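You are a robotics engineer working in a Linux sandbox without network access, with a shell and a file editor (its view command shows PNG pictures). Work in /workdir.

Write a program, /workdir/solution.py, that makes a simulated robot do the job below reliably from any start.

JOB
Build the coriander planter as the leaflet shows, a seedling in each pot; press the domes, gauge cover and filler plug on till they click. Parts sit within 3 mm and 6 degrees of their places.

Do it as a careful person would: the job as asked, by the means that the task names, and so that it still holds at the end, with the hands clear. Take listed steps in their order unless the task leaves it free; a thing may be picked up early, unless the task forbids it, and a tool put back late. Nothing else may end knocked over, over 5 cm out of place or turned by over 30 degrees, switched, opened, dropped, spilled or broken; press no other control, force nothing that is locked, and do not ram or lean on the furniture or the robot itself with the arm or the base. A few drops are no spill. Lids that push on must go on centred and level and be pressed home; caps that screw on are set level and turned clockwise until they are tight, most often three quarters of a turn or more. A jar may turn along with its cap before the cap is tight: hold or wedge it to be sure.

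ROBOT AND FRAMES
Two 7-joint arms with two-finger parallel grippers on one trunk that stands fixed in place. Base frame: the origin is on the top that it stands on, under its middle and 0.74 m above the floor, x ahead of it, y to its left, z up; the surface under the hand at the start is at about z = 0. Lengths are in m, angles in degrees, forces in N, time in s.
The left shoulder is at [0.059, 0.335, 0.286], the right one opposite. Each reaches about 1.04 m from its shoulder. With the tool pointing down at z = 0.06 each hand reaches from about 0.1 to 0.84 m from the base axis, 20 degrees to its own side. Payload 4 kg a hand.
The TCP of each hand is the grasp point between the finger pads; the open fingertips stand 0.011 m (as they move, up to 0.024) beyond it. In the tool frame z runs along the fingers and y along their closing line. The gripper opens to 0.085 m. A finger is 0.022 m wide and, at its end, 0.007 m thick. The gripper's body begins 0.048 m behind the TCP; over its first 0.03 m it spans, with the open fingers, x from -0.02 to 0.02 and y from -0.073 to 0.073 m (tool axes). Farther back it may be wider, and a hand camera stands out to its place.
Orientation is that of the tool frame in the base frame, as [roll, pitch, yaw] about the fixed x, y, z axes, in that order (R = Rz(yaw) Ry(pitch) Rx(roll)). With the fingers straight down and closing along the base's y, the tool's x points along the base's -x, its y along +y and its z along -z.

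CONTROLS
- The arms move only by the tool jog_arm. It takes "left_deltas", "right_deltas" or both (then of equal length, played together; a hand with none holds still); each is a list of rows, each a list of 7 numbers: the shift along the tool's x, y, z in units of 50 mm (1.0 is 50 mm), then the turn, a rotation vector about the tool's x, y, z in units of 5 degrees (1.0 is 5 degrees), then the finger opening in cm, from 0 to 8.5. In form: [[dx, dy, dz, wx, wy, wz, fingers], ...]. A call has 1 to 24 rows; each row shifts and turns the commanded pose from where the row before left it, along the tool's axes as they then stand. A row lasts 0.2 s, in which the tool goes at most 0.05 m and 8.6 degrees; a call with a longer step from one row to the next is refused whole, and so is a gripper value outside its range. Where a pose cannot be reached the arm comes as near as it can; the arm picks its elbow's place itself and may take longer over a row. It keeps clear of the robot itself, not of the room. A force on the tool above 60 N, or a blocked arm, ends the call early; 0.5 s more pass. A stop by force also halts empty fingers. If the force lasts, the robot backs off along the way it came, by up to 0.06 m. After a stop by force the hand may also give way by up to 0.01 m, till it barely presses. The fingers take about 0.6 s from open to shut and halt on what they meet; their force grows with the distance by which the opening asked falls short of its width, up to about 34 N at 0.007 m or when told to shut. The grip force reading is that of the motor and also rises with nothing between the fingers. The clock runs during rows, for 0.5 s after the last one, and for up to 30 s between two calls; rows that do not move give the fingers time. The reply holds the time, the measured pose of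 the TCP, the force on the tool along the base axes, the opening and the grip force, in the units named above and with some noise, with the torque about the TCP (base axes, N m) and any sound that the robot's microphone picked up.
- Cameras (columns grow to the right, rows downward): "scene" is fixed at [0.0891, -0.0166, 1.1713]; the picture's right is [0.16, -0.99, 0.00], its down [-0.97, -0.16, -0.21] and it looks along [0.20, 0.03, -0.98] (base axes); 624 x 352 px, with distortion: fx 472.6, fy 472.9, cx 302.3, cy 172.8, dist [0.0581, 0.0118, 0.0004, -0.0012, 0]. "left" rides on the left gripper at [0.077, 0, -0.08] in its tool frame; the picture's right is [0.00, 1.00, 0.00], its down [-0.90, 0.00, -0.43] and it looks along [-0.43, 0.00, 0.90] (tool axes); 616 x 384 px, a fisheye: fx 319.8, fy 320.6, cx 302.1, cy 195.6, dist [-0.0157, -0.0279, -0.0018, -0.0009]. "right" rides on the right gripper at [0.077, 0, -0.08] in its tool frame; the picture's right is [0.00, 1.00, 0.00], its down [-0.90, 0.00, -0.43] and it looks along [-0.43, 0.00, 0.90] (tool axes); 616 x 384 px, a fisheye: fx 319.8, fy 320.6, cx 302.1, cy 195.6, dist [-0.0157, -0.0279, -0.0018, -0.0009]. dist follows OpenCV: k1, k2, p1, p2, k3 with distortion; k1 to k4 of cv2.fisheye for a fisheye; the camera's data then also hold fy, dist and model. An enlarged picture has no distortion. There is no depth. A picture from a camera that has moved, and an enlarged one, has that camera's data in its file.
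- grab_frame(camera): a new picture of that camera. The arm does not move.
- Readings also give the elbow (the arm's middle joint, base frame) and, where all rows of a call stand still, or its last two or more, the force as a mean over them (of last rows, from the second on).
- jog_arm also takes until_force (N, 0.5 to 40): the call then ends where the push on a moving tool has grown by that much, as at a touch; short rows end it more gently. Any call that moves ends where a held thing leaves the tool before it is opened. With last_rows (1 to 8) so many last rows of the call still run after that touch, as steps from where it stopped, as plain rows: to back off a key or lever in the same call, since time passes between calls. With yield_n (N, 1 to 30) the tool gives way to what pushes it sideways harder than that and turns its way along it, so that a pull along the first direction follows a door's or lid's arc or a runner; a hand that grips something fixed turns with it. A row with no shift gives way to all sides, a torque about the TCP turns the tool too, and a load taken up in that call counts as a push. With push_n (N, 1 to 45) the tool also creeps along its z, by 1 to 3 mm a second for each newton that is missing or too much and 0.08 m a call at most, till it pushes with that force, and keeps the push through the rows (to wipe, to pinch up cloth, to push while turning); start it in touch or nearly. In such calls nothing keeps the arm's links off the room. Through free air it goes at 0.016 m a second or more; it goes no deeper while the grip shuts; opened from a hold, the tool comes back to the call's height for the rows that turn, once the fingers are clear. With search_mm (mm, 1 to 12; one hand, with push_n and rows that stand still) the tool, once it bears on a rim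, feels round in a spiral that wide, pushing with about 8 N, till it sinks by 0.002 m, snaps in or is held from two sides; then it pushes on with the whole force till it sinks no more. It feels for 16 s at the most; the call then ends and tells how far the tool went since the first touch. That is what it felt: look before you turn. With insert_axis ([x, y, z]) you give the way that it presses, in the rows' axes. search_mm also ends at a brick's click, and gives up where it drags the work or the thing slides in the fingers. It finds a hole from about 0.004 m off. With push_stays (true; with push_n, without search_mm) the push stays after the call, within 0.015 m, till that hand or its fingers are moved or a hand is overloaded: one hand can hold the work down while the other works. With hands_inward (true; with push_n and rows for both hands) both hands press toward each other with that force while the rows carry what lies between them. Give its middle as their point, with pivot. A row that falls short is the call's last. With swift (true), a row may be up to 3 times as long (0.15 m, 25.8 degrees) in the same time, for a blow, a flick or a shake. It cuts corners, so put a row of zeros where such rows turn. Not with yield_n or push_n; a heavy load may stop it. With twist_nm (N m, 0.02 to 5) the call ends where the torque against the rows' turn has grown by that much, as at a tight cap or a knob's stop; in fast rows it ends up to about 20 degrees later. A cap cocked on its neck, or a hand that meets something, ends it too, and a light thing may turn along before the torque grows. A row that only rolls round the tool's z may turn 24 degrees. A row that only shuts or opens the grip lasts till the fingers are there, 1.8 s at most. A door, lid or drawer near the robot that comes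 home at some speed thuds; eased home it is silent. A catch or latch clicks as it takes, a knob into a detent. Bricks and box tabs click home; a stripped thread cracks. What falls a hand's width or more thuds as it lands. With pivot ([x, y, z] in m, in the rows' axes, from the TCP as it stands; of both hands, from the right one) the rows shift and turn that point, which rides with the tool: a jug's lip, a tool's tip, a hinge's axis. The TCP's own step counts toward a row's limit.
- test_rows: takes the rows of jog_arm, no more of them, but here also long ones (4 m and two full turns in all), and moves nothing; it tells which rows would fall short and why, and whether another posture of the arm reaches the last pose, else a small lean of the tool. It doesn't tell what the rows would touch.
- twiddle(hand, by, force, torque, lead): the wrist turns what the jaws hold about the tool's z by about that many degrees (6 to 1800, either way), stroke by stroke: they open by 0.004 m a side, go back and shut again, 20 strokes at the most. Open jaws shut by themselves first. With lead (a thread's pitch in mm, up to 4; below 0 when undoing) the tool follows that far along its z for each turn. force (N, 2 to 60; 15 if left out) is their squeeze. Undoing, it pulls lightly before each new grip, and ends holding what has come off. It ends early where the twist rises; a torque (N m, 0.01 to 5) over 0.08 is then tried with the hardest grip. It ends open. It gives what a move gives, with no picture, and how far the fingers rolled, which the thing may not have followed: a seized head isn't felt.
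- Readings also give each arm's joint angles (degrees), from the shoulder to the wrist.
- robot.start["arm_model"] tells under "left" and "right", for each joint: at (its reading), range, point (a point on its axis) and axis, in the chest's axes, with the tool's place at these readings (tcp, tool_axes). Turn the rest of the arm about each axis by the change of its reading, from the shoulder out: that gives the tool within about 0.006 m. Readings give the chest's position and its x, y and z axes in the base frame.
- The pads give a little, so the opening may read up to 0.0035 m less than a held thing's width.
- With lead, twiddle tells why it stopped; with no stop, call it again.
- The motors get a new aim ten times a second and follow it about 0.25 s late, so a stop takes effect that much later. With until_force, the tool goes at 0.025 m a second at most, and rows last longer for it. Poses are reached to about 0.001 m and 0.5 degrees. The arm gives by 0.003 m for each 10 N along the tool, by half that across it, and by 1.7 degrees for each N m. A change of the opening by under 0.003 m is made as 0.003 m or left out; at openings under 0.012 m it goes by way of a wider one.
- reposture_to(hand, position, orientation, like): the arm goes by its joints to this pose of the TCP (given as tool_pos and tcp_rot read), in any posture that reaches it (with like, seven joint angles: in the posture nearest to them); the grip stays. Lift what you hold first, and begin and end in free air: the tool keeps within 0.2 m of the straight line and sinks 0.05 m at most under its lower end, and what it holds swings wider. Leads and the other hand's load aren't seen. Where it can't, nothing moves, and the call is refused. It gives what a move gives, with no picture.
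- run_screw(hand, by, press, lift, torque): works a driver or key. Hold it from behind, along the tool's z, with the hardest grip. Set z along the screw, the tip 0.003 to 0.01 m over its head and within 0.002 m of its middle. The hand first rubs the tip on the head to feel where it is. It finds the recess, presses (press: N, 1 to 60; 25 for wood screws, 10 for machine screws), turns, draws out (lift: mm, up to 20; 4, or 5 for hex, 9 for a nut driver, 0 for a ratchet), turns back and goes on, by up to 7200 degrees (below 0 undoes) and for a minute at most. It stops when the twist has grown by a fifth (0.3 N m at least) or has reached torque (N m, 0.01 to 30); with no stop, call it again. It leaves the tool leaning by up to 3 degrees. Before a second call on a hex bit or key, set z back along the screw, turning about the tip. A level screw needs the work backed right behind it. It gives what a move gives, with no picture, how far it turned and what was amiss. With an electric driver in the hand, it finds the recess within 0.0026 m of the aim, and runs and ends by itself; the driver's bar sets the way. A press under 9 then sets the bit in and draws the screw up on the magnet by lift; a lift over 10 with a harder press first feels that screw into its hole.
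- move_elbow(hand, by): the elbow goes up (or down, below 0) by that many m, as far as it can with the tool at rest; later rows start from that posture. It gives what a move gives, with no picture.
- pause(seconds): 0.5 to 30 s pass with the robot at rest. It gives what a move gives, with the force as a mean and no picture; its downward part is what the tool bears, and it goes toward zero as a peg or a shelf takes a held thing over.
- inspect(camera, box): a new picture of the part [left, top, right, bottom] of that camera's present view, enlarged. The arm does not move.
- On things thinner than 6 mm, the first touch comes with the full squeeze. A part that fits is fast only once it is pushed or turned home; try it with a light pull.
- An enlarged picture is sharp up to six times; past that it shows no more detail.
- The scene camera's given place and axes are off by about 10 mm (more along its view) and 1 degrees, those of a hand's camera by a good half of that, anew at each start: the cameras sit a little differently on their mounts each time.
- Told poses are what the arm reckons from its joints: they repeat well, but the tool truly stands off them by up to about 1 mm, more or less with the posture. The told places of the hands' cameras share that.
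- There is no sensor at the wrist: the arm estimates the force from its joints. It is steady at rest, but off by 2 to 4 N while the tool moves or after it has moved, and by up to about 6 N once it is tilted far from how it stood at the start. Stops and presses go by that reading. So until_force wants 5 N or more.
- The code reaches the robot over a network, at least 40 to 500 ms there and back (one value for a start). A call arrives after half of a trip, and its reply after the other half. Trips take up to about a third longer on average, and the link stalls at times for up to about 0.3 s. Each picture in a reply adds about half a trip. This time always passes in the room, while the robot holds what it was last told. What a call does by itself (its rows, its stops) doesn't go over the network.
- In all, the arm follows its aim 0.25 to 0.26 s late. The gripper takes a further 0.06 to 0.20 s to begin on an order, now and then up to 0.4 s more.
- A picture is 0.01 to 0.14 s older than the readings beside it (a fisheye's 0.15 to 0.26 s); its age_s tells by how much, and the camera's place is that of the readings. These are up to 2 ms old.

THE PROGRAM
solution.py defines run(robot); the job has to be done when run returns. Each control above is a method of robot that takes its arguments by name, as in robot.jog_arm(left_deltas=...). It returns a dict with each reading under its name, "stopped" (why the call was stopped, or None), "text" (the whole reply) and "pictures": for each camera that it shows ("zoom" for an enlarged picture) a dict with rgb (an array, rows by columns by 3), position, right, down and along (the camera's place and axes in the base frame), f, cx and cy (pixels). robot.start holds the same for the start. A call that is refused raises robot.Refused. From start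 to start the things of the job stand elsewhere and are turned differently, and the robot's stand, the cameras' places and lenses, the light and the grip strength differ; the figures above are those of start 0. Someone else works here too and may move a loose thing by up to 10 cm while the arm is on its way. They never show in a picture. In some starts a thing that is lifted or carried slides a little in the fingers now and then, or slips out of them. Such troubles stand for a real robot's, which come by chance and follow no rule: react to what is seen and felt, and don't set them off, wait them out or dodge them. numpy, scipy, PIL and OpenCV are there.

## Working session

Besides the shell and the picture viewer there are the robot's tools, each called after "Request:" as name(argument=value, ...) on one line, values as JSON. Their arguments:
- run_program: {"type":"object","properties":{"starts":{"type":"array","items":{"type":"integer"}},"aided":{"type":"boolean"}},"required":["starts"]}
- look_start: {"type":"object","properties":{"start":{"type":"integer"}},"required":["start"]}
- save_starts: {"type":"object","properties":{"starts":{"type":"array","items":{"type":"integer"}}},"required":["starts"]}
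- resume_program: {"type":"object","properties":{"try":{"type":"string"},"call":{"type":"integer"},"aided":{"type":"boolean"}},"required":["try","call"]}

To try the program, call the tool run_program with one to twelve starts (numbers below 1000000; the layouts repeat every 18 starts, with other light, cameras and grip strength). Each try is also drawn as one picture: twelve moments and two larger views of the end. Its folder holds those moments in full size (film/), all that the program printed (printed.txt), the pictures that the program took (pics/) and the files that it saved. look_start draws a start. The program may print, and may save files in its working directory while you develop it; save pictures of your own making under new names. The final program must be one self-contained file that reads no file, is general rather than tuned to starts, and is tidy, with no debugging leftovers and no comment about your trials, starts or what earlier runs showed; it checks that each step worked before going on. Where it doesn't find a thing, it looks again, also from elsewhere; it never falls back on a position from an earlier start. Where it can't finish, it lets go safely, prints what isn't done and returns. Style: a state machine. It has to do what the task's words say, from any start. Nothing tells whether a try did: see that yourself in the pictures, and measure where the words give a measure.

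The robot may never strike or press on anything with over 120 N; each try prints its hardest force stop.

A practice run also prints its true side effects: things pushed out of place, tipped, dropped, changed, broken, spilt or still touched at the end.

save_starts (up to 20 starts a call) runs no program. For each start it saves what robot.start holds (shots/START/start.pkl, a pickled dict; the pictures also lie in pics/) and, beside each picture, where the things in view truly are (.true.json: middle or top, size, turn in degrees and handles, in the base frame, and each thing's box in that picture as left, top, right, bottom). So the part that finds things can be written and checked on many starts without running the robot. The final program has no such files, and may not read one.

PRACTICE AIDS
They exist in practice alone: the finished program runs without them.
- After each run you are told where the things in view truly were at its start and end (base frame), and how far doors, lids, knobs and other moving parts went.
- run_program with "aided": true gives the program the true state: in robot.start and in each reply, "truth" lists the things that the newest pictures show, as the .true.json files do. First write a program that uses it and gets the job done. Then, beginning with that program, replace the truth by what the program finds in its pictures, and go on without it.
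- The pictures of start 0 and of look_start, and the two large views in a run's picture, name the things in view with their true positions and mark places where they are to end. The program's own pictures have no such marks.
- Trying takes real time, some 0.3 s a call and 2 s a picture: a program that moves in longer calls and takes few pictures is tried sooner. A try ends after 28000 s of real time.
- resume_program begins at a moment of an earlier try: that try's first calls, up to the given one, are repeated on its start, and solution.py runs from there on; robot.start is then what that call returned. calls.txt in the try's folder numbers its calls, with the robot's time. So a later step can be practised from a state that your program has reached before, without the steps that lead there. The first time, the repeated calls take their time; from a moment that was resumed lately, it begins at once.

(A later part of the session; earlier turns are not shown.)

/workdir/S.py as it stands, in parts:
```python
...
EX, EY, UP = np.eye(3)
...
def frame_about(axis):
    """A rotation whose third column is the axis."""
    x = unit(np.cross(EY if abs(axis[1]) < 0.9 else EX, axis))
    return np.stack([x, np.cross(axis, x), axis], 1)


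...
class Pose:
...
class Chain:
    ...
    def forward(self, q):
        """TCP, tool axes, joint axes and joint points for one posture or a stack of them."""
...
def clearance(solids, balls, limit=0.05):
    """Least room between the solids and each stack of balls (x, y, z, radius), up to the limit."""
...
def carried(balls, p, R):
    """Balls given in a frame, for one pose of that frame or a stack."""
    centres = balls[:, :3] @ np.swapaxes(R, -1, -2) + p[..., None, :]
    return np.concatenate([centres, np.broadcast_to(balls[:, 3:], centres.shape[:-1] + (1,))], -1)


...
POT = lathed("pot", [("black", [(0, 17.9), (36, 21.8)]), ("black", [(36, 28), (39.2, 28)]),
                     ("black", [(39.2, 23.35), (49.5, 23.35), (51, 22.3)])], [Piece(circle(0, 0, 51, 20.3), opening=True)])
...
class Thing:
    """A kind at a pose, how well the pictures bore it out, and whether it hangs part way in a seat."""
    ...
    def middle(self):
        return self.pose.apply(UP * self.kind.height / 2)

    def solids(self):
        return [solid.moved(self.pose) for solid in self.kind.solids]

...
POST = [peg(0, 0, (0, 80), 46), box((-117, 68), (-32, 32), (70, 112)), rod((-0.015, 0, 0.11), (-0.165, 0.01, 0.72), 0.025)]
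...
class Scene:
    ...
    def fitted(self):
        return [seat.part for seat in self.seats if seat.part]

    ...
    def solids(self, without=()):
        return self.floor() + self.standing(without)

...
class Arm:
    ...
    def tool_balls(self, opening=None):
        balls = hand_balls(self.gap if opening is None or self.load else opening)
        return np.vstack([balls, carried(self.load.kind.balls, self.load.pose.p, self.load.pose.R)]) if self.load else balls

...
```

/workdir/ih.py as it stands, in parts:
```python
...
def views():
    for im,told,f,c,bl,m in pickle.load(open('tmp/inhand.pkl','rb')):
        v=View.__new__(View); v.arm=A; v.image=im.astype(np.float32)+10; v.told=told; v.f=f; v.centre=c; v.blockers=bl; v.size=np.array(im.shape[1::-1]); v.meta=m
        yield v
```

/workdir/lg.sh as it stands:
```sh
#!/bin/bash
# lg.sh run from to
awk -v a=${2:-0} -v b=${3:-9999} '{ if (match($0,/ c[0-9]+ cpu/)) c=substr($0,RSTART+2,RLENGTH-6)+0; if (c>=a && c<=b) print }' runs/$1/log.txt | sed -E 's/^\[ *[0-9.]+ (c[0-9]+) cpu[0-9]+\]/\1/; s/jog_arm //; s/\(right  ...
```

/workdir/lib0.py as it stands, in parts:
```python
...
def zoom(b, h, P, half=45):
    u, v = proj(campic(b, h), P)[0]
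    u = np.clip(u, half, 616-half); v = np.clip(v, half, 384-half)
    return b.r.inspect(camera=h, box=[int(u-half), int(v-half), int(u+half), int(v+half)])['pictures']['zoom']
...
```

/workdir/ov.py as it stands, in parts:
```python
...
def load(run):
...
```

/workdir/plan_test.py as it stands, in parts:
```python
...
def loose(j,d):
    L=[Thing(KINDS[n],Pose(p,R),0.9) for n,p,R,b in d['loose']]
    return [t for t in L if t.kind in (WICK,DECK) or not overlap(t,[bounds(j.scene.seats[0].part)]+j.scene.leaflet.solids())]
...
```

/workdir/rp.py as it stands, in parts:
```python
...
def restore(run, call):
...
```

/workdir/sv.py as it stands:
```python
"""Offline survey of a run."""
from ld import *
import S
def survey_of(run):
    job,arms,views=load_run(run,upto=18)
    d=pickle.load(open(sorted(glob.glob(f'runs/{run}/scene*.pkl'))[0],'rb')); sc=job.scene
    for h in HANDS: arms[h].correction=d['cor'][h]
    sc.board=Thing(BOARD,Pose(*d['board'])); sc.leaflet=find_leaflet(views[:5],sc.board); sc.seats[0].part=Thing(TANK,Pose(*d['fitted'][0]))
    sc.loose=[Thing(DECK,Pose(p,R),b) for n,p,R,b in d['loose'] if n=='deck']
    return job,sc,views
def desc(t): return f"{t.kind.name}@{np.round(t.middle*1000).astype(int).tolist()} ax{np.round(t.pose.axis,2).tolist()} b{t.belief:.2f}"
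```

```bash
cd /workdir && cat rp.py ld.py; ls runs/026_start116 | head -30; ls runs/026_start116/film | head -20
```

```text
"""Restores a job on the kinematic robot from a snap of a run."""
import pickle, numpy as np, S, fake
from S import *
KINDS={k.name:k for k in list(LYING)+[DECK]}
def restore(run, call):
    n=int(run.split('start')[1]); start=pickle.load(open(f'runs/{run}/start.pkl','rb')); robot=fake.Fake(start); j=Job(robot)
    m=[m for m in pickle.load(open(f'runs/{run}/views.pkl','rb')) if m['call']<=call][-1]; d=m['scene']
    j.scene.board=Thing(BOARD,Pose(*d['board']))
    j.scene.leaflet=Thing(LEAFLET,Pose(*d['leaflet']) if 'leaflet' in d else Pose(*d['board'])@Pose(np.array([0.195,0.005,0]),np.eye(3)))
    for s,f in zip(j.scene.seats,d['fitted']): s.part=f and Thing(s.kind,Pose(*f))
    j.scene.loose=[Thing(KINDS[k],Pose(p,R),b) for k,p,R,b in d['loose']]
    for a in j.arms: robot.q[a.hand]=np.array(m['q'][a.hand]); a.correction=d['cor'][a.hand]
    robot.gap[m['hand']]=m['gap']
    for a in j.arms: a.read(robot.reply())
    j.arm=j.arms[HANDS.index(m['hand'])]; j.seat=j.scene.seats[m['seat']]
    return j,robot,m
"""Loads the zoom pictures of a run as views."""
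import json, glob, pickle, os, time, cv2, numpy as np
from S import *
import fake
from mont import mont
def load_run(run, hands=None, upto=None, calls=None):
    n = int(run.split('start')[1]); robot = fake.Fake(n % 18)
    job = Job(robot); arms = {a.hand: a for a in job.arms}
    meta = pickle.load(open(f'runs/{run}/views.pkl','rb')) if os.path.exists(f'runs/{run}/views.pkl') else None
    views = []
    for i, f in enumerate(sorted(glob.glob(f'runs/{run}/pics/*zoom.json'),key=lambda f:int(os.path.basename(f).split('_')[0]))[:upto]):
        if calls is not None and meta[i]['call'] not in calls: continue
        d = json.load(open(f)); d['rgb'] = cv2.imread(f[:-4]+'png')[:, :, ::-1]
        if meta:
            if i >= len(meta): break
            m = meta[i]
            for h in HANDS: arms[h].q = m['q'][h]; arms[h].pose = arms[h].chain.pose(m['q'][h])
            a = arms[m['hand']]; a.pose = Pose(*m['pose']); gap = m['gap']
            extra = [s.grown(0.008) for s in a.links()[:3] + a.other.body()]
        else:
            a = arms[hands(i)]; a.pose = camera_pose(d) @ a.mount.inverse(); gap = 0.085; extra = []; m = {}
        v = View(d, a, [s.moved(a.pose).grown(0.002) for s in finger_solids(gap)] + extra); v.rgb = d['rgb']; v.meta = m; v.file = f
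        views.append(v)
    return job, arms, views
from ov import draw
calls.txt
film
film.png
log.txt
o048_look.jpg
o060_hand.jpg
o062_hand.jpg
o067_check.jpg
o071_look.jpg
o081_hand.jpg
o083_hand.jpg
o088_check.jpg
o092_look.jpg
o103_hand.jpg
o112_look.jpg
o122_hand.jpg
o124_hand.jpg
o129_check.jpg
o133_look.jpg
o149_hand.jpg
o159_look.jpg
o169_hand.jpg
o171_hand.jpg
o176_check.jpg
o193_hand.jpg
o195_hand.jpg
o200_check.jpg
o210_look.jpg
o222_hand.jpg
o230_look.jpg
00_0s.png
01_59s.png
02_147s.png
03_188s.png
04_285s.png
05_399s.png
06_553s.png
07_764s.png
08_1057s.png
09_1237s.png
10_1447s.png
11_1637s.png
```

```bash
cd /workdir && cat mont.py; ls runs/026_start116/*.jpg | awk -F/ '{print $3}' | sed -n 40,75p | tr '\n' ' '; python3 - <<'E'
import pickle,glob,os,cv2,numpy as np
run='runs/026_start116'
meta=pickle.load(open(run+'/views.pkl','rb'))
fs=sorted(glob.glob(run+'/pics/*zoom.json'),key=lambda f:int(os.path.basename(f).split('_')[0]))
ims=[]
for m,f in zip(meta,fs):
    if 417<=m['call']<=458:
        im=cv2.imread(f[:-4]+'png'); im=cv2.resize(im,(400,400)); im=np.clip(im*(110/im.mean()),0,255).astype(np.uint8)
        cv2.putText(im,f"c{m['call']} {m['state']} {np.round(m['pose'][0]*1000).astype(int).tolist()}",(5,20),0,0.6,(0,0,255),2); ims.append(im)
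while len(ims)%4: ims.append(ims[0]*0)
cv2.imwrite('tmp/m.jpg',np.vstack([np.hstack(ims[i:i+4]) for i in range(0,len(ims),4)]))
E
```

```text
import sys, cv2, numpy as np
def mont(files, out, cols=3, size=520, rot=False):
    ims=[]
    for f in files:
        im=cv2.imread(f) if isinstance(f,str) else f
        if rot: im=im[::-1,::-1].copy()
        s=size/im.shape[1]
        im=cv2.resize(im,(size,int(im.shape[0]*s)),interpolation=cv2.INTER_AREA if s<1 else cv2.INTER_CUBIC)
        if isinstance(f,str): cv2.putText(im,f.split('/')[-1][:-4],(5,18),0,0.55,(0,0,255),2)
        ims.append(im)
    H=max(i.shape[0] for i in ims)
    ims=[np.pad(i,((0,H-i.shape[0]),(0,0),(0,0))) for i in ims]
    while len(ims)%cols: ims.append(np.zeros_like(ims[0]))
    cv2.imwrite(out,np.vstack([np.hstack(ims[i:i+cols]) for i in range(0,len(ims),cols)]))
if __name__=='__main__':
    mont(sys.argv[4:], sys.argv[1], int(sys.argv[2]), abs(int(sys.argv[3])), int(sys.argv[3])<0)
o342_hand.jpg o349_check.jpg o358_look.jpg o368_hand.jpg o370_hand.jpg o375_check.jpg o379_look.jpg o389_hand.jpg o391_hand.jpg o396_check.jpg o401_look.jpg o411_hand.jpg o413_hand.jpg o418_check.jpg o422_look.jpg o438_hand.jpg o445_look.jpg o449_hand.jpg o457_look.jpg o472_hand.jpg o483_look.jpg o485_look.jpg o489_look.jpg o500_hand.jpg o508_look.jpg o519_hand.jpg o527_look.jpg o538_hand.jpg o546_look.jpg o558_hand.jpg o566_look.jpg o577_hand.jpg o585_look.jpg o596_hand.jpg o604_look.jpg o615_hand.jpg 
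```

View /workdir/tmp/m.jpg

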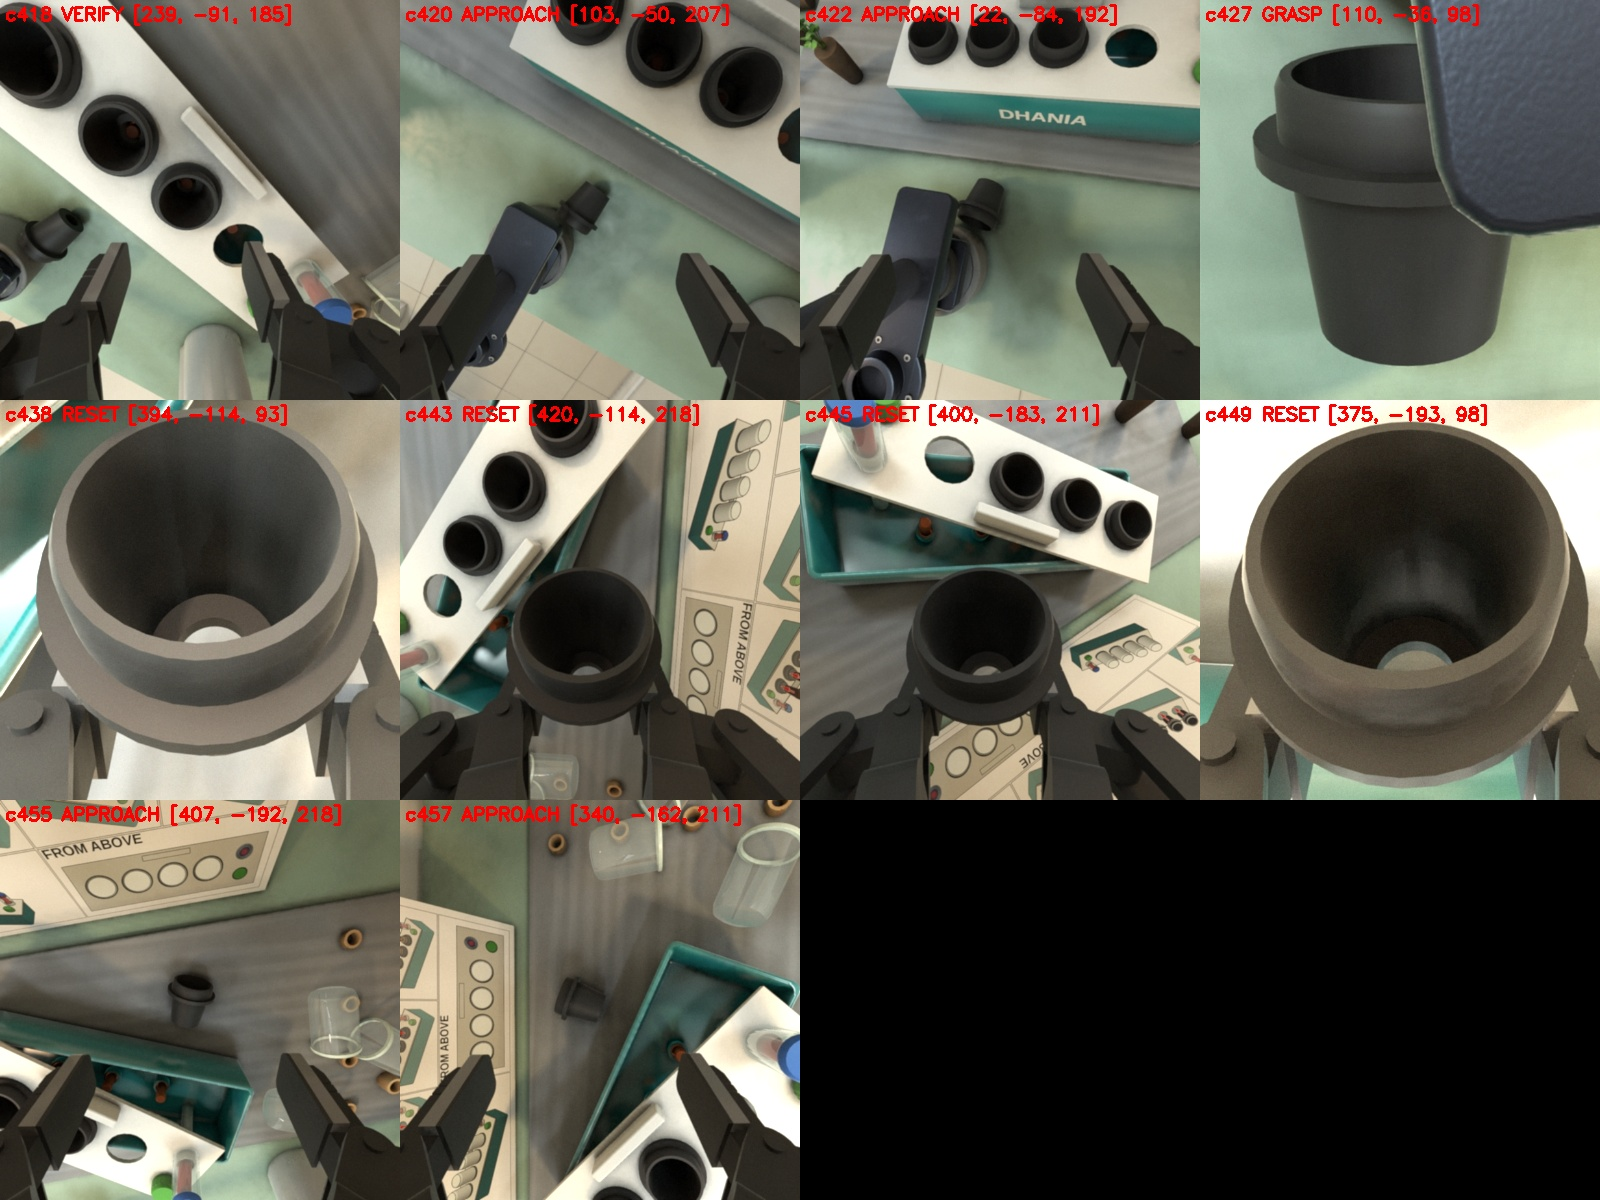

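```bash
cd /workdir && cat > solution.py <<'E'
import cv2, numpy as np
def run(robot):
    s = robot.start
    print({k: s[k] for k in s if k.startswith('right_') or k.startswith('left_j')})
    r = robot.grab_frame(camera='scene')
    cv2.imwrite('scene_now.png', r['pictures']['scene']['rgb'][:, :, ::-1])
E
```

```text
(no output)
```

Request:
resume_program(try="026_start116", call=433)

```text
start 116: the program ran to its end; ended at 937 s after 1 calls; force stops 0; side effects: planter pot1 is still touched; picture: runs/027_start116/film.png
truly, at the start (base frame, m): planter deck middle [0.405, -0.085, 0.028], turned -90.0 degrees; clay wick middle [0.128, -0.229, 0.018], turned -110.0 degrees; plant pot middle [0.149, 0.184, 0.038], turned 47.0 degrees; coriander seedling middle [0.216, 0.351, 0.047], turned 169.0 degrees; clay wick middle [0.319, -0.131, 0.03], turned 134.0 degrees; plant pot middle [0.081, -0.033, 0.023], turned -88.0 degrees; coriander seedling middle [0.246, 0.21, 0.059], turned 78.0 degrees; clay wick middle [0.359, -0.495, 0.03], turned -106.0 degrees; plant pot middle [0.343, 0.258, 0.038], turned -2.0 degrees; coriander seedling middle [0.392, 0.4, 0.018], turned -1.0 degrees; clay wick middle [0.154, -0.325, 0.03], turned 92.0 degrees; plant pot middle [0.473, 0.185, 0.038], turned -84.0 degrees; coriander seedling middle [0.311, 0.332, 0.059], turned 9.0 degrees; gauge float middle [0.22, -0.47, 0.067], turned -90.0 degrees; plant dome middle [0.277, -0.482, 0.038], turned -38.0 degrees; plant dome middle [0.216, -0.319, 0.038], turned 157.0 degrees
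truly, at the end (base frame, m): planter deck middle [0.24, -0.084, 0.09], turned -90.0 degrees; clay wick middle [0.24, -0.09, 0.036], turned 0.0 degrees; plant pot middle [0.24, -0.09, 0.077], turned 35.0 degrees; coriander seedling middle [0.216, 0.351, 0.047], turned 169.0 degrees; clay wick middle [0.24, -0.025, 0.036], turned 162.0 degrees; plant pot middle [0.081, -0.031, 0.072], turned -89.0 degrees; coriander seedling middle [0.246, 0.21, 0.059], turned 78.0 degrees; clay wick middle [0.239, 0.041, 0.036], turned 94.0 degrees; plant pot middle [0.239, -0.024, 0.077], turned -42.0 degrees; coriander seedling middle [0.392, 0.4, 0.018], turned -1.0 degrees; clay wick middle [0.239, -0.157, 0.036], turned 77.0 degrees; plant pot middle [0.239, 0.042, 0.077], turned -135.0 degrees; coriander seedling middle [0.311, 0.332, 0.059], turned 9.0 degrees; plant dome middle [0.286, -0.45, 0.038], turned -36.0 degrees; plant dome middle [0.216, -0.319, 0.038], turned 157.0 degrees; plant dome middle [0.342, -0.374, 0.038], turned 93.0 degrees
{'left_joint angles': [39.0, -7.0, 51.1, 57.0, 15.1, 67.8, 82.4], 'right_tool_pos': [0.0963, -0.0337, 0.08], 'right_tcp_rot': [179.6, -13.5, 171.6], 'right_contact_force': [0.4, 0.1, -0.8], 'right_mean force': [0.3, 0.18, -0.85], 'right_torque': [-0.43, 0.21, 0.0], 'right_finger_gap': 0.0387, 'right_gripper_force': 39.3, 'right_joint angles': [34.6, 33.8, -46.9, 130.2, 22.7, 28.1, 74.9], 'right_elbow': [0.254, -0.2051, 0.638]}
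```

Request:
resume_program(try="026_start116", call=434)

```text
start 116: the program ran to its end; ended at 940 s after 1 calls; force stops 0; side effects: planter pot1 is still touched; picture: runs/028_start116/film.png
truly, at the start (base frame, m): planter deck middle [0.405, -0.085, 0.028], turned -90.0 degrees; clay wick middle [0.128, -0.229, 0.018], turned -110.0 degrees; plant pot middle [0.149, 0.184, 0.038], turned 47.0 degrees; coriander seedling middle [0.216, 0.351, 0.047], turned 169.0 degrees; clay wick middle [0.319, -0.131, 0.03], turned 134.0 degrees; plant pot middle [0.081, -0.033, 0.023], turned -88.0 degrees; coriander seedling middle [0.246, 0.21, 0.059], turned 78.0 degrees; clay wick middle [0.359, -0.495, 0.03], turned -106.0 degrees; plant pot middle [0.343, 0.258, 0.038], turned -2.0 degrees; coriander seedling middle [0.392, 0.4, 0.018], turned -1.0 degrees; clay wick middle [0.154, -0.325, 0.03], turned 92.0 degrees; plant pot middle [0.473, 0.185, 0.038], turned -84.0 degrees; coriander seedling middle [0.311, 0.332, 0.059], turned 9.0 degrees; gauge float middle [0.22, -0.47, 0.067], turned -90.0 degrees; plant dome middle [0.277, -0.482, 0.038], turned -38.0 degrees; plant dome middle [0.216, -0.319, 0.038], turned 157.0 degrees
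truly, at the end (base frame, m): planter deck middle [0.304, -0.054, 0.093], turned -134.0 degrees; plant pot middle [0.301, -0.058, 0.08], turned -9.0 degrees; coriander seedling middle [0.216, 0.351, 0.047], turned 169.0 degrees; plant pot middle [0.391, 0.002, 0.241], turned -141.0 degrees; coriander seedling middle [0.246, 0.21, 0.059], turned 78.0 degrees; plant pot middle [0.347, -0.01, 0.082], turned -87.0 degrees; coriander seedling middle [0.392, 0.4, 0.018], turned -1.0 degrees; plant pot middle [0.392, 0.037, 0.084], turned -177.0 degrees; coriander seedling middle [0.311, 0.332, 0.059], turned 9.0 degrees; gauge float middle [0.229, -0.172, 0.073], turned -79.0 degrees; plant dome middle [0.286, -0.45, 0.038], turned -36.0 degrees; plant dome middle [0.216, -0.319, 0.038], turned 157.0 degrees; plant dome middle [0.342, -0.374, 0.038], turned 93.0 degrees; plant dome middle [0.518, -0.63, 0.026], turned -81.0 degrees; gauge cover middle [0.225, -0.168, 0.114], turned 73.0 degrees; filler plug middle [0.193, -0.135, 0.087], turned -107.0 degrees
{'left_joint angles': [39.0, -7.0, 51.1, 57.0, 15.1, 67.8, 82.4], 'right_tool_pos': [0.3978, -0.0104, 0.2494], 'right_tcp_rot': [-179.8, -12.9, 120.0], 'right_contact_force': [-0.6, -0.4, 1.1], 'right_torque': [-0.28, 0.09, 0.08], 'right_finger_gap': 0.0387, 'right_gripper_force': 38.9, 'right_joint angles': [13.2, 26.8, -32.5, 88.8, 1.5, 65.5, 77.0], 'right_elbow': [0.2429, -0.294, 0.6632]}
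```

```bash
cd /workdir && export OMP_NUM_THREADS=1 && cat > t73.py <<'E'
from rp import *
j,robot,m=restore('026_start116',427)
a=j.arm; pot=[t for t in j.scene.loose if t.kind is POT and t.middle[0]<0.1][0]; j.scene.loose.remove(pot)
q0=np.array([34.6, 33.8, -46.9, 130.2, 22.7, 28.1, 74.9]); q1=np.array([13.2, 26.8, -32.5, 88.8, 1.5, 65.5, 77.0])
a.load=Thing(POT,Pose(np.array([-0.013,0,0.0116]),frame_about(EX))); a.gap=0.0387
balls=a.tool_balls()
for t in np.linspace(0,1,15):
    q=q0+(q1-q0)*t; p,R=a.chain.forward(q)[:2]; B=carried(balls,p,R)
    print(f'{t:.2f}',np.round(p*1000), 'post %.1f'%(1000*clearance(POST,B)), 'planter %.1f'%(1000*clearance([s for t in j.scene.fitted() for s in t.solids()],B)))
E
timeout 100 python3 t73.py; W=220 ./lg.sh 026_start123 500 530
```

```text
0.00 [ 96. -34.  80.] post -9.0 planter 50.0
0.07 [119. -23.  86.] post 6.8 planter 40.8
0.14 [142. -14.  93.] post 29.8 planter 24.9
0.21 [165.  -6. 101.] post 50.0 planter 2.6
0.29 [189.   1. 110.] post 50.0 planter -7.7
0.36 [212.   6. 120.] post 50.0 planter -4.1
0.43 [234.   9. 131.] post 50.0 planter -0.8
0.50 [257.  11. 143.] post 50.0 planter 6.8
0.57 [279.  12. 156.] post 50.0 planter 19.7
0.64 [300.  11. 169.] post 50.0 planter 36.5
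0.71 [321.   9. 184.] post 50.0 planter 50.0
0.79 [342.   6. 199.] post 50.0 planter 50.0
0.86 [361.   2. 215.] post 50.0 planter 50.0
0.93 [380.  -4. 232.] post 50.0 planter 50.0
1.00 [398. -10. 249.] post 50.0 planter 50.0
c501 seat [290.0, -156.8, 53.8] yaw -89.89 b0.75
c502 in hand foot [0.0, 0.0, 68.2] ax [-0. -0. -1.] b0.00 17 23 18 27 20
c503 {'until_force': 8} [290.5, -157.2, 180.9] F [-0.4, 1.3, -2.1] gap 0.0244 
c503 INSERT right 
c504 seat [290.3, -157.1, 53.9] yaw -89.87 b0.77
c504 in hand foot [0.0, 0.0, 68.2] ax [-0. -0. -1.] b0.00 14 15 18 21 11
c505 {'until_force': 7} [289.4, -157.1, 172.1] F [-0.4, 1.2, -2.4] gap 0.0244 
c506 {'until_force': 6} [289.9, -156.7, 163.2] F [-1.1, 0.6, -0.9] gap 0.0244 stopped in row 5 : touch
c507 {'push_n': 12, 'search_mm': 4} [290.1, -156.2, 163.5] F [0.1, -0.8, 6.1] gap 0.024 the right tool went since the first touch: [-0.0004, 0.0003, 0.0005]
c508 {} [290.1, -155.8, 163.6] F [-0.3, -1.5, 3.9] gap 0.024 
c508 AGAIN does not go in 41.5
c509 {} [288.8, -156.1, 176.9] F [-0.2, 0.5, -1.5] gap 0.024 
c509 INSERT right 
c510 seat [289.2, -157.9, 53.9] yaw -89.90 b0.77
c510 in hand foot [0.0, 0.0, 68.2] ax [-0. -0. -1.] b0.00 14 11 19 17 12
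c511 {'until_force': 7} [289.0, -158.6, 172.4] F [0.1, 0.9, -0.9] gap 0.024 
c512 {'until_force': 6} [289.3, -158.2, 163.7] F [-0.1, 0.5, 0.3] gap 0.024 stopped in row 5 : touch
c513 {'push_n': 12, 'search_mm': 4} [294.1, -156.3, 171.2] F [-0.4, 0.2, 1.2] gap 0.0 the right tool went since the first touch: [0.0045, 0.0015, 0.0076] | stopped in row 5 : the held thing left the tool
c513 SETBACK insert the right hand lost its part
c513 RECOVER right 
c519 CHOOSE right 
c519 APPROACH right seedling@[291, -154, 107] ax[0.11, 0.18, 0.98] b0.59
c523 CHOOSE right 
c523 SEARCH right 
c525 CHOOSE right 
c525 SEARCH right 
c527 CHOOSE right 
c527 SEARCH right 
c529 CHOOSE right 
c529 SEARCH right 
```

```bash
cd /workdir && W=200 ./lg.sh 026_start125 600 760 | grep -v "elbow off\|until_force\|reposture_to\|shut\|RESET\|GRASP\|CHOOSE" | head -70
```

```text
c601 APPROACH left pot@[390, 327, 37] ax[-0.0, 0.0, 1.0] b1.00
c605 REACH left pot@[390, 327, 37] ax[-0.0, -0.0, 1.0] b0.91
c607 aim pot@[389, 328, 38] ax[-0.0, -0.0, 1.0] b0.91 all 0.89 close 0.84/0.8 
c612 held pot@[389, 328, 38] ax[-0.0, -0.0, 1.0] b0.91 gap 43.2 w 46.7 open 62.7 cost 0.0 tilt 0 slant 0 foot [-0.0, -0.0, 62.9] ax [ 0. 0. -1.]
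c612 CARRY left 
c614 seat [289.6, -55.7, 50.0] yaw -90.06 b0.90
c615 in hand foot [-0.0, 0.4, 63.8] ax [ 0.001 -0.001 -1. ] b0.52 52 52 16 31 32
c616 INSERT left 
c617 seat [289.4, -55.8, 50.0] yaw -90.08 b0.87
c617 in hand foot [0.1, 0.6, 64.0] ax [ 0. -0.003 -1. ] b0.50 48 50 26 34 24
c619 let go [290.5, -55.8, 50.9] rel seat [0.1, 1.1, 0.9] 
c620 {} [290.7, -55.8, 114.9] F [-0.9, -0.5, 0.5] gap 0.056 
c621 {} [289.9, -55.1, 185.5] F [-0.9, -0.5, -0.6] gap 0.056 
c621 VERIFY left 
c622 check pot [-0.3, 0.9, 0.3] tilt 0.2 b0.74/0.8 ok
c622 APPROACH left seedling@[318, 433, 39] ax[-0.0, 0.0, 1.0] b0.88
c626 REACH left seedling@[318, 434, 40] ax[-0.0, -0.0, 1.0] b0.81
c628 aim seedling@[318, 434, 40] ax[-0.0, -0.0, 1.0] b0.81 all 0.83 close 0.87/0.9 
c633 held seedling@[318, 434, 40] ax[-0.0, -0.0, 1.0] b0.81 gap 33.2 w 35.4 open 51.4 cost 0.0 tilt 0 slant 0 foot [-0.0, -0.0, 68.2] ax [ 0. 0. -1.]
c633 CARRY left 
c635 seat [289.4, 143.0, 54.2] yaw -90.03 b0.92
c636 in hand foot [0.1, 0.4, 67.3] ax [-0.004 -0.002 -1. ] b0.75 
c637 INSERT left 
c638 seat [289.2, 142.9, 54.1] yaw -90.11 b0.90
c638 in hand foot [0.4, 0.3, 67.4] ax [-0.004 -0.002 -1. ] b0.57 57 61 27 29 18
c640 let go [289.3, 142.3, 57.9] rel seat [0.6, 0.1, 3.8] 
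c641 {} [289.5, 142.3, 125.2] F [-1.0, -1.9, 0.8] gap 0.0448 
c642 {} [289.4, 142.7, 195.5] F [-0.3, -0.8, -0.1] gap 0.0448 
c642 VERIFY left 
c643 check seedling [-0.1, -0.1, -0.2] tilt 0.0 b0.49/0.4 ok
c644 APPROACH right seedling@[171, 247, 28] ax[0.0, -0.0, 1.0] b0.85
c648 REACH right seedling@[170, 247, 28] ax[0.0, 0.0, 1.0] b0.85
c650 aim seedling@[171, 247, 28] ax[0.0, -0.0, 1.0] b0.85 all 0.85 close 0.79/0.5 
c655 held seedling@[171, 247, 28] ax[0.0, -0.0, 1.0] b0.85 gap 33.6 w 35.4 open 51.4 cost 4.1 tilt 20 slant 20 foot [-16.1, -0.0, 56.4] ax [ 0.342 0. -0.94 ]
c657 in hand foot [-15.8, 0.9, 56.4] ax [ 0.336 -0. -0.942] b0.71 
c659 let go [149.4, 227.6, -0.6] rel seat [-150.6, -140.4, -54.7] 
c661 APPROACH right seedling@[150, 227, 28] ax[0.0, 0.0, 1.0] b1.00
c665 REACH right seedling@[149, 228, 28] ax[0.0, 0.0, 1.0] b0.79
c667 aim seedling@[149, 227, 28] ax[-0.0, -0.0, 1.0] b0.79 all 0.74 close 0.81/0.5 
c672 held seedling@[149, 227, 28] ax[-0.0, -0.0, 1.0] b0.79 gap 33.2 w 35.4 open 51.4 cost 4.1 tilt 20 slant 20 foot [-16.1, -0.0, 56.4] ax [ 0.342 0. -0.94 ]
c674 in hand foot [-14.7, 1.0, 56.5] ax [ 0.34 -0.004 -0.94 ] b0.63 
c676 let go [150.1, 227.5, -0.1] rel seat [-150.6, -139.6, -54.1] 
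c678 APPROACH right seedling@[150, 227, 28] ax[0.0, 0.0, 1.0] b1.00
c682 REACH right seedling@[149, 228, 28] ax[0.0, 0.0, 1.0] b0.82
c684 aim seedling@[150, 228, 28] ax[0.0, -0.0, 1.0] b0.82 all 0.81 close 0.77/0.5 
c689 held seedling@[150, 228, 28] ax[0.0, -0.0, 1.0] b0.82 gap 33.6 w 35.4 open 51.4 cost 4.0 tilt 20 slant 20 foot [-16.1, 0.0, 56.4] ax [ 0.342 -0. -0.94 ]
c691 in hand foot [-15.1, 0.8, 56.4] ax [ 0.331 0. -0.944] b0.71 
c693 let go [150.2, 227.3, 0.6] rel seat [-150.4, -139.6, -53.4] 
c695 APPROACH right seedling@[150, 227, 28] ax[-0.0, 0.0, 1.0] b1.00
c699 REACH right seedling@[150, 227, 28] ax[0.0, -0.0, 1.0] b0.80
c701 aim seedling@[150, 226, 28] ax[0.0, -0.0, 1.0] b0.80 all 0.79 close 0.70/0.5 
c706 held seedling@[150, 226, 28] ax[0.0, -0.0, 1.0] b0.80 gap 33.2 w 35.4 open 51.4 cost 4.0 tilt 20 slant 20 foot [-16.1, -0.0, 56.4] ax [ 0.342 0. -0.94 ]
c708 in hand foot [-16.3, 1.1, 56.7] ax [ 0.34 -0.002 -0.94 ] b0.72 
c710 let go [149.9, 227.8, -0.7] rel seat [-150.9, -139.9, -54.7] 
c712 APPROACH right seedling@[150, 227, 28] ax[0.0, 0.0, 1.0] b1.00
c716 REACH right seedling@[149, 227, 28] ax[0.0, -0.0, 1.0] b0.80
c718 aim seedling@[150, 227, 28] ax[0.0, -0.0, 1.0] b0.80 all 0.76 close 0.72/0.7 
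c723 held seedling@[150, 227, 28] ax[0.0, -0.0, 1.0] b0.80 gap 33.6 w 35.4 open 51.4 cost 4.0 tilt 35 slant 35 foot [-27.0, -0.0, 50.7] ax [ 0.574 0. -0.819]
c725 in hand foot [-28.7, 0.2, 50.8] ax [ 0.577 0.001 -0.817] b0.35 0 0 0 0 0
c727 let go [149.9, 226.8, -0.9] rel seat [-149.9, -139.9, -54.9] 
c729 APPROACH right seedling@[150, 227, 28] ax[0.0, 0.0, 1.0] b1.00
c733 REACH right seedling@[150, 228, 28] ax[0.0, 0.0, 1.0] b0.81
c735 aim seedling@[151, 227, 28] ax[0.0, -0.0, 1.0] b0.81 all 0.78 close 0.82/0.5 
c740 held seedling@[151, 227, 28] ax[0.0, -0.0, 1.0] b0.81 gap 33.6 w 35.4 open 51.4 cost 4.0 tilt 20 slant 20 foot [-16.1, -0.0, 56.4] ax [ 0.342 0. -0.94 ]
c742 in hand foot [-14.8, 0.4, 56.8] ax [ 0.336 0.004 -0.942] b0.75 
c744 let go [150.0, 226.6, 0.8] rel seat [-149.7, -139.7, -53.3] 
c746 APPROACH right seedling@[150, 227, 28] ax[-0.0, 0.0, 1.0] b1.00
c750 REACH right seedling@[150, 226, 28] ax[0.0, -0.0, 1.0] b0.81
c752 aim seedling@[150, 226, 28] ax[0.0, -0.0, 1.0] b0.81 all 0.73 close 0.78/0.5 
c757 held seedling@[150, 226, 28] ax[0.0, -0.0, 1.0] b0.81 gap 33.6 w 35.4 open 51.4 cost 4.0 tilt 20 slant 20 foot [-16.1, -0.0, 56.4] ax [ 0.342 0. -0.94 ]
```

```bash
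cd /workdir && cat src/e_x_find.py
```

```text
# ---------------------------------------------------------------- finding things

LIKELY, SURE = 0.41, 0.62
CLEAR = {TANK: 0.3, DECK: 0.5}
MISTAKABLE_TURNS = {PLUG: range(0, 360, 45), POT: range(0, 360, 45), DOME: (0, 15, 165, 180, 195, 345), COVER: (0, 180)}


def bearings_of(kind):
    """The ways in which a part may rest: standing, and lying."""
    pitch, height = LYING[kind]
    return [[(np.eye(3), kind.height / 2)] + [(turn(EY, 180), kind.height / 2)] * (kind in FLAT_TOPPED),
            [(turn(UP, a) @ turn(EY, pitch), height) for a in range(0, 180 if kind is WICK else 360, 10 if kind.faint else 15)]]


def is_lying(thing):
    return bool(abs(thing.pose.axis[2]) < 0.8)


def air_under(thing, ground):
    skin = thing.pose.apply(thing.kind.skin)
    return (skin[:, 2] - ground(skin)).min()


def resting(thing, ground):
    """The part set down on the ground under it, as a guess."""
    kind, axis = thing.kind, thing.pose.axis
    if thing.perched:
        return Guess(thing, thing.pose, (3, 3, 5, 6, 6, 0))
    if not kind.round:
        return Guess(thing, thing.pose, (20, 20, 0.7, 0.2, 0.2, 5))
    if is_lying(thing):
        if np.ptp(ground(thing.pose.apply(kind.skin))) > MM:
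            tipped = [posed(kind, thing.middle, R @ thing.pose.R) for R in turn(unit(np.cross(UP, axis)), np.arange(-20, 21, 2.0))]
            thing = max(tipped, key=lambda one: air_under(one, ground))
        over, spread = air_under(thing, ground) + (kind is not WICK) * MM, (20, 20, 3, 0, 8, 30)
    else:
        thing, spread = posed(kind, thing.middle, np.eye(3) if axis[2] > 0 else turn(EY, 180)), (20, 20, 0.7, 0.3, 0.3, 0)
        over = thing.middle[2] - kind.height / 2 - ground(thing.middle[None])[0]
    thing = Thing(kind, thing.pose.shifted(-UP * over))
    return Guess(thing, Pose(thing.middle, turn(UP, heading_of(axis))), spread)


def fit_resting(thing, views, ground, solids):
    """The part fitted to the views, with the belief that they give."""
    views = [view for view in views if view.frames(thing.middle, -20)]
    solids, fits = near(solids, thing.middle, 0.15), []
    at_edge = thing.kind.round and np.ptp([ground(thing.points(), inset) for inset in (0.006, -0.006)]) > MM
    for inset in (0.003, -0.003) if at_edge else (0,):
        fit = thing
        for windows in ((8, 5), (3, 2, 1.5)):
            fit, = refine([resting(fit, partial(ground, inset=inset))], views, windows, solids)
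        share, amount = support(fit, views, solids, 0.42)
        usual = fit.pose.axis[2] > (0.8 if fit.kind is PLUG else -0.8)
        fits.append(replace(fit, belief=share * min(1.0, 0.4 + amount) * (1.0 if usual else 0.88)))
    return likeliest(fits)


def likeliest(things):
    return max(things, key=lambda thing: thing.belief)


def look_alikes(guess):
    """Other ways of resting that look much like the guess."""
    kind, pitch, towards = guess.kind, LYING[guess.kind][0], heading_of(guess.pose.axis)
    lying = [turn(UP, towards + by) @ turn(EY, pitch) for by in MISTAKABLE_TURNS.get(kind, (0,))]
    upright = [R for R, _ in bearings_of(kind)[0]]
    ways = lying + upright if kind is PLUG else lying if is_lying(guess) else upright
    return [posed(kind, guess.middle, R) for R in ways if angle_between(R[:, 2], guess.pose.axis) > 4]


def identify(guess, views, ground, solids):
    """The part fitted to the views in the way of resting that suits them best."""
    fit = fit_resting(guess, views, ground, solids)
    others = look_alikes(guess) if guess.kind.round and 0.15 < fit.belief < 0.85 else []
    return likeliest([fit] + [fit_resting(other, views, ground, solids) for other in others])


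def near(solids, point, distance):
    return [solid for solid in solids if solid.distance(point[None])[0] < distance]


def overlap(thing, solids):
    """Whether the part would reach well into any of the solids."""
    core = thing.middle + (thing.pose.apply(thing.kind.skin) - thing.middle) * 0.5
    return clearance(solids, np.c_[core, np.zeros(len(core))]) < 0


def in_plain_view(thing, views, solids):
    points = thing.points()
    return any((view.frames(points, 5) & ~hidden(view.blockers + solids, points + 0.02 * unit(view.camera.p - points), view.camera.p)).mean() > 0.85
               for view in views)


def take_stock(scene, views, low, high, aimed_at=()):
    """Brings the list of loose parts up to date between two corners, from views of that area."""
    doubted = [part for part in scene.loose if part.kind.round and ((part.middle[:2] > low) & (part.middle[:2] < high)).all()
               and (part in aimed_at or in_plain_view(part, views, scene.standing([part])))]
    found = [identify(part, views, scene.ground, scene.solids([part])) for part in doubted]
    scene.loose = [part for part in scene.loose if part not in doubted]
    solids, taken = scene.solids(), scene.standing(holders=False)
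    masked = [(view, view.free_ground(taken)) for view in views]
    barred = {kind: [bounds(scene.leaflet)] + [bounds(scene.seats[0].part)] * (kind is not WICK) for kind in LYING}
    for kind in LYING:
        if scene.wanted(kind):
            step = 0.003 if kind.faint else 0.005
            spots = grid(low, high, step, scene.ground)
            probes = np.insert(spots + 0.014 * UP, 3, 0.005, -1)[:, :, None]
            spots[clearance(taken + barred[kind], probes) < 0, 2] = -1
            guesses = search(kind, masked, spots, step, bearings_of(kind), 2 + min(2 * scene.wanted(kind), len(views)))
            found += [identify(guess, views, scene.ground, solids) for guess in guesses]
    for part in found:
        part.belief -= 0.12 * sum(other.kind is part.kind and np.linalg.norm(other.middle - part.middle) < 0.015 for other in scene.mirages)
    for part in sorted(found, key=lambda part: -part.belief):
        missing = sum(other.kind is part.kind for other in scene.loose) < scene.wanted(part.kind)
        if part.belief > (LIKELY if missing else SURE) and (part.perched or not overlap(part, taken + barred[part.kind])):
            scene.loose.append(part)
            taken = taken + part.solids()


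def find_perched(seat, views, scene):
    """The part that has stopped part way in the seat, or None."""
    leans = [np.eye(3)] + [turn(heading(towards), 15) for towards in range(0, 360, 60)]
    guesses = [Thing(seat.kind, seat.pose(above) @ Pose(np.zeros(3), lean), perched=True)
               for above in np.arange(0, seat.entry + 4, 8) for lean in leans]
    best = likeliest(fit_resting(guess, views, scene.ground, scene.standing()) for guess in guesses)
    return best if best.belief > LIKELY + 0.05 else None


def is_planted(pot, view):
    """Whether the view shows something in the pot's mouth, which is much darker than its rim when empty."""
    mouth, rim = (pot.pose.apply(points) for points in (np.vstack([circle(0, 0, 58, r, 12) for r in (4, 8, 12)]), circle(0, 0, 51, 21.5)))
    shown = view.frames(mouth, 3) & ~hidden(view.blockers, mouth, view.camera.p)
    inside, around = (np.median(sample(view.image, view.project(points)[None]).max(-1)) for points in (mouth, rim))
    return shown.mean() > 0.8 and inside > 0.72 * around


def find_fixture(kind, views, middle, reach, height, solids=(), yaws=range(0, 360, 6)):
    """The likeliest few rough poses of the board, the leaflet, the tank or the deck, from a search round a point."""
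    masked = [(view, view.free_ground(list(solids))) for view in views]
    bearings = [(turn(UP, yaw), kind.height / 2) for yaw in yaws]
    found = search(kind, masked, grid(middle[:2] - reach, middle[:2] + reach, 0.01, lambda spots: height), 0.01, [bearings], 3)
    if not found:
        raise Setback(f"the {kind.name} is not in view")
    return found


def level_guess(thing, spread=20):
    return Guess(thing, thing.pose, (spread, spread, 0.05, 0.03, 0.03, spread / 4))


def best_fit(kind, poses, views, solids=()):
    """The tank or the deck, fitted from the best of the poses; as shading inside a rim misleads, fits are begun all round each."""
    rough = [refine([level_guess(Thing(kind, pose))], views, (20, 12, 7, 4), solids)[0].pose for pose in poses]
    starts = poses[:1] + [pose.nudged(np.array([x, y, 0, 0, 0, 0]) * MM) for pose in rough for x in (0, 3, -3) for y in (0, 3, -3)]
    fits = [refine([level_guess(Thing(kind, pose), 5)], views, (2.5, 1.5, 1.5), solids)[0] for pose in starts]
    return likeliest(replace(fit, belief=support(fit, views, solids)[0]) for fit in fits)


def right_way_round(thing, views):
    """The tank or the deck as it is, or end for end about its own middle or that of its stations."""
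    ways = [Pose(2 * about * MM * EX, turn(UP, 180)) for about in (0, np.mean(STATIONS))]
    return best_fit(thing.kind, [thing.pose] + [thing.pose @ way for way in ways], views)


def find_again(thing, views, solids, strictness=1.0):
    """The tank or the deck fitted to the views, also if it has been moved."""
    yaws = heading_of(thing.pose.R[:, 0]) + np.arange(-60, 61, 5)
    moved = find_fixture(thing.kind, views, thing.middle, 0.14, thing.pose.p[2], solids, yaws)
    fit = best_fit(thing.kind, [one.pose for one in [thing] + moved], views, solids)
    if fit.belief < CLEAR[thing.kind] * strictness:
        raise Setback(f"the {thing.kind.name} is not seen clearly")
    return fit


def calibrate(arm, views, fixtures):
    """Finds how the hand's camera sits, and the fixtures' poses with it."""
    for windows in ((20, 12, 7, 4, 2), (12, 7, 4, 2, 1.5), (4, 2, 1.5, 1.5)):
        fixtures = refine([level_guess(fixture) for fixture in fixtures], views, windows, calibrating=arm)
        fixtures = [right_way_round(fixture, views) for fixture in fixtures]
    if any(fixture.belief < CLEAR[fixture.kind] for fixture in fixtures):
        arm.correction = np.zeros(6)
        raise Setback("the tank and the deck are not seen clearly")
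    return fixtures


def bounds(thing):
    """A box round the whole of a thing."""
    points = np.vstack([piece.points for piece in thing.kind.pieces])
    return box(*np.stack([points.min(0), points.max(0)], 1) / MM).moved(thing.pose)


def find_board(views, fixtures):
    """The board under the tank and the deck."""
    solids = [bounds(fixture).grown(0.012) for fixture in fixtures]
    board = find_fixture(BOARD, views, np.mean([fixture.middle for fixture in fixtures], 0), 0.11, 0, solids, range(-6, 7, 2))[0]
    return refine([level_guess(board)], views, (15, 8, 4, 2), solids)[0]


def find_leaflet(views, board):
    """The leaflet, which leans on its stand beyond the board."""
    leaflet = find_fixture(LEAFLET, views, board.pose.apply(0.2 * EX), 0.15, 0, yaws=range(-12, 13, 3))[0]
    return refine([level_guess(leaflet)], views, (15, 8, 4, 2))[0]
```

```bash
cd /workdir && export OMP_NUM_THREADS=1 && W=220 ./lg.sh 026_start123 470 502 | grep -v "elbow off"; python3 - <<'E'
import pickle,glob,os,cv2,numpy as np
run='runs/026_start123'
meta=pickle.load(open(run+'/views.pkl','rb'))
fs=sorted(glob.glob(run+'/pics/*zoom.json'),key=lambda f:int(os.path.basename(f).split('_')[0]))
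ims=[]
for m,f in zip(meta,fs):
    if 488<=m['call']<=523:
        im=cv2.imread(f[:-4]+'png'); im=cv2.resize(im,(400,400)); im=np.clip(im*(110/im.mean()),0,255).astype(np.uint8)
        cv2.putText(im,f"c{m['call']} {m['state']} {np.round(m['pose'][0]*1000).astype(int).tolist()}",(5,20),0,0.6,(0,0,255),2); ims.append(im)
while len(ims)%4: ims.append(ims[0]*0)
cv2.imwrite('tmp/m.jpg',np.vstack([np.hstack(ims[i:i+4]) for i in range(0,len(ims),4)]))
E
cat t67.py
```

```text
c470 REACH right seedling@[231, 183, 27] ax[-1.0, -0.0, 0.08] b0.95
c472 reposture_to {'hand': 'right'} [187.8, 80.9, 385.8] F [-0.6, 1.3, -3.0] gap 0.0853 
c473 reposture_to {'hand': 'right'} [236.1, 57.9, 331.1] F [-0.6, 1.4, -0.7] gap 0.0853 
c474 reposture_to {'hand': 'right'} [170.3, 172.1, 101.2] F [2.2, 0.1, -0.7] gap 0.0853 
c475 reposture_to {'hand': 'right'} [158.6, 182.1, 91.9] F [1.3, 0.2, -1.6] gap 0.0853 
c476 GRASP right 
c477 aim seedling@[231, 182, 27] ax[-1.0, -0.0, 0.09] b0.95 all 0.92 close 0.82/0.8 
c480 {'until_force': 9} [204.6, 181.7, 38.0] F [2.0, 0.2, -1.6] gap 0.0512 
c481 shut 33.2 44.2
c482 held seedling@[231, 182, 27] ax[-1.0, -0.0, 0.09] b0.95 gap 33.2 w 35.4 open 51.4 cost 4.0 tilt 40 slant 45 foot [-33.1, 0.0, 45.6] ax [ 0.707 0. -0.707]
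c482 RESET right 
c484 in hand foot [-33.1, 0.0, 45.6] ax [ 0.707 0. -0.707] b0.00 66 18 11 22 15
c485 {'until_force': 7} [258.3, 180.8, 75.5] F [-2.5, 1.4, -0.4] gap 0.0332 
c486 {'until_force': 5} [258.6, 180.2, 67.0] F [-3.1, 1.4, 0.6] gap 0.0332 stopped in row 12 : touch
c486 let go [250.4, 183.3, 11.4] rel seat [-339.8, -38.4, -42.7] 
c488 CHOOSE right 
c488 APPROACH right seedling@[250, 183, 40] ax[0.0, -0.0, 1.0] b1.00
c492 REACH right seedling@[250, 183, 40] ax[-0.0, -0.0, 1.0] b0.79
c493 GRASP right 
c494 aim seedling@[250, 183, 39] ax[0.0, -0.0, 1.0] b0.79 all 0.81 close 0.80/0.9 
c497 {'until_force': 9} [249.0, 182.8, 79.2] F [0.7, 0.8, -0.5] gap 0.052 
c498 shut 33.5 43.0
c499 held seedling@[250, 183, 39] ax[0.0, -0.0, 1.0] b0.79 gap 24.4 w 35.4 open 51.4 cost 0.0 tilt 0 slant 0 foot [0.0, 0.0, 68.2] ax [-0. -0. -1.]
c499 CARRY right 
c501 seat [290.0, -156.8, 53.8] yaw -89.89 b0.75
c502 in hand foot [0.0, 0.0, 68.2] ax [-0. -0. -1.] b0.00 17 23 18 27 20
from rp import *
from sv import desc
import sys
np.set_printoptions(linewidth=200, suppress=True, precision=3)
j,robot,m=restore(sys.argv[1],int(sys.argv[2])); sc=j.scene
part=min([t for t in sc.loose if t.kind is j.seat.kind],key=lambda t:t.middle[0]); print(desc(part), [desc(t) for t in sc.loose if np.linalg.norm(t.middle-part.middle)<0.25], sc.board.pose.p)
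every=holds(part,sc.floor()); print('holds',len(every))
for arm in j.arms:
    opts=j.options(part)[arm]; c=arm.costs(opts,OPEN,sc.solids()+arm.other.guard) if opts else []
    print(arm.hand,len(opts),np.isfinite(c).sum())
    for (cost,stops,h),cc in zip(opts,c):
        sol=sc.solids()+arm.other.guard
        hand=clearance(sol+arm.guard,carried(arm.tool_balls(OPEN),stops[0].p,stops[0].R))
        print('  ',h.tool.p,h.tool.axis,'cam',h.tool.R[:,0],f'w{h.width:.3f} cost {cost:.1f} all {cc:.1f} hover room {hand:.3f} effort',[round(float(arm.effort(s.p[None],s.R[None])[0]),1) for s in stops])
```

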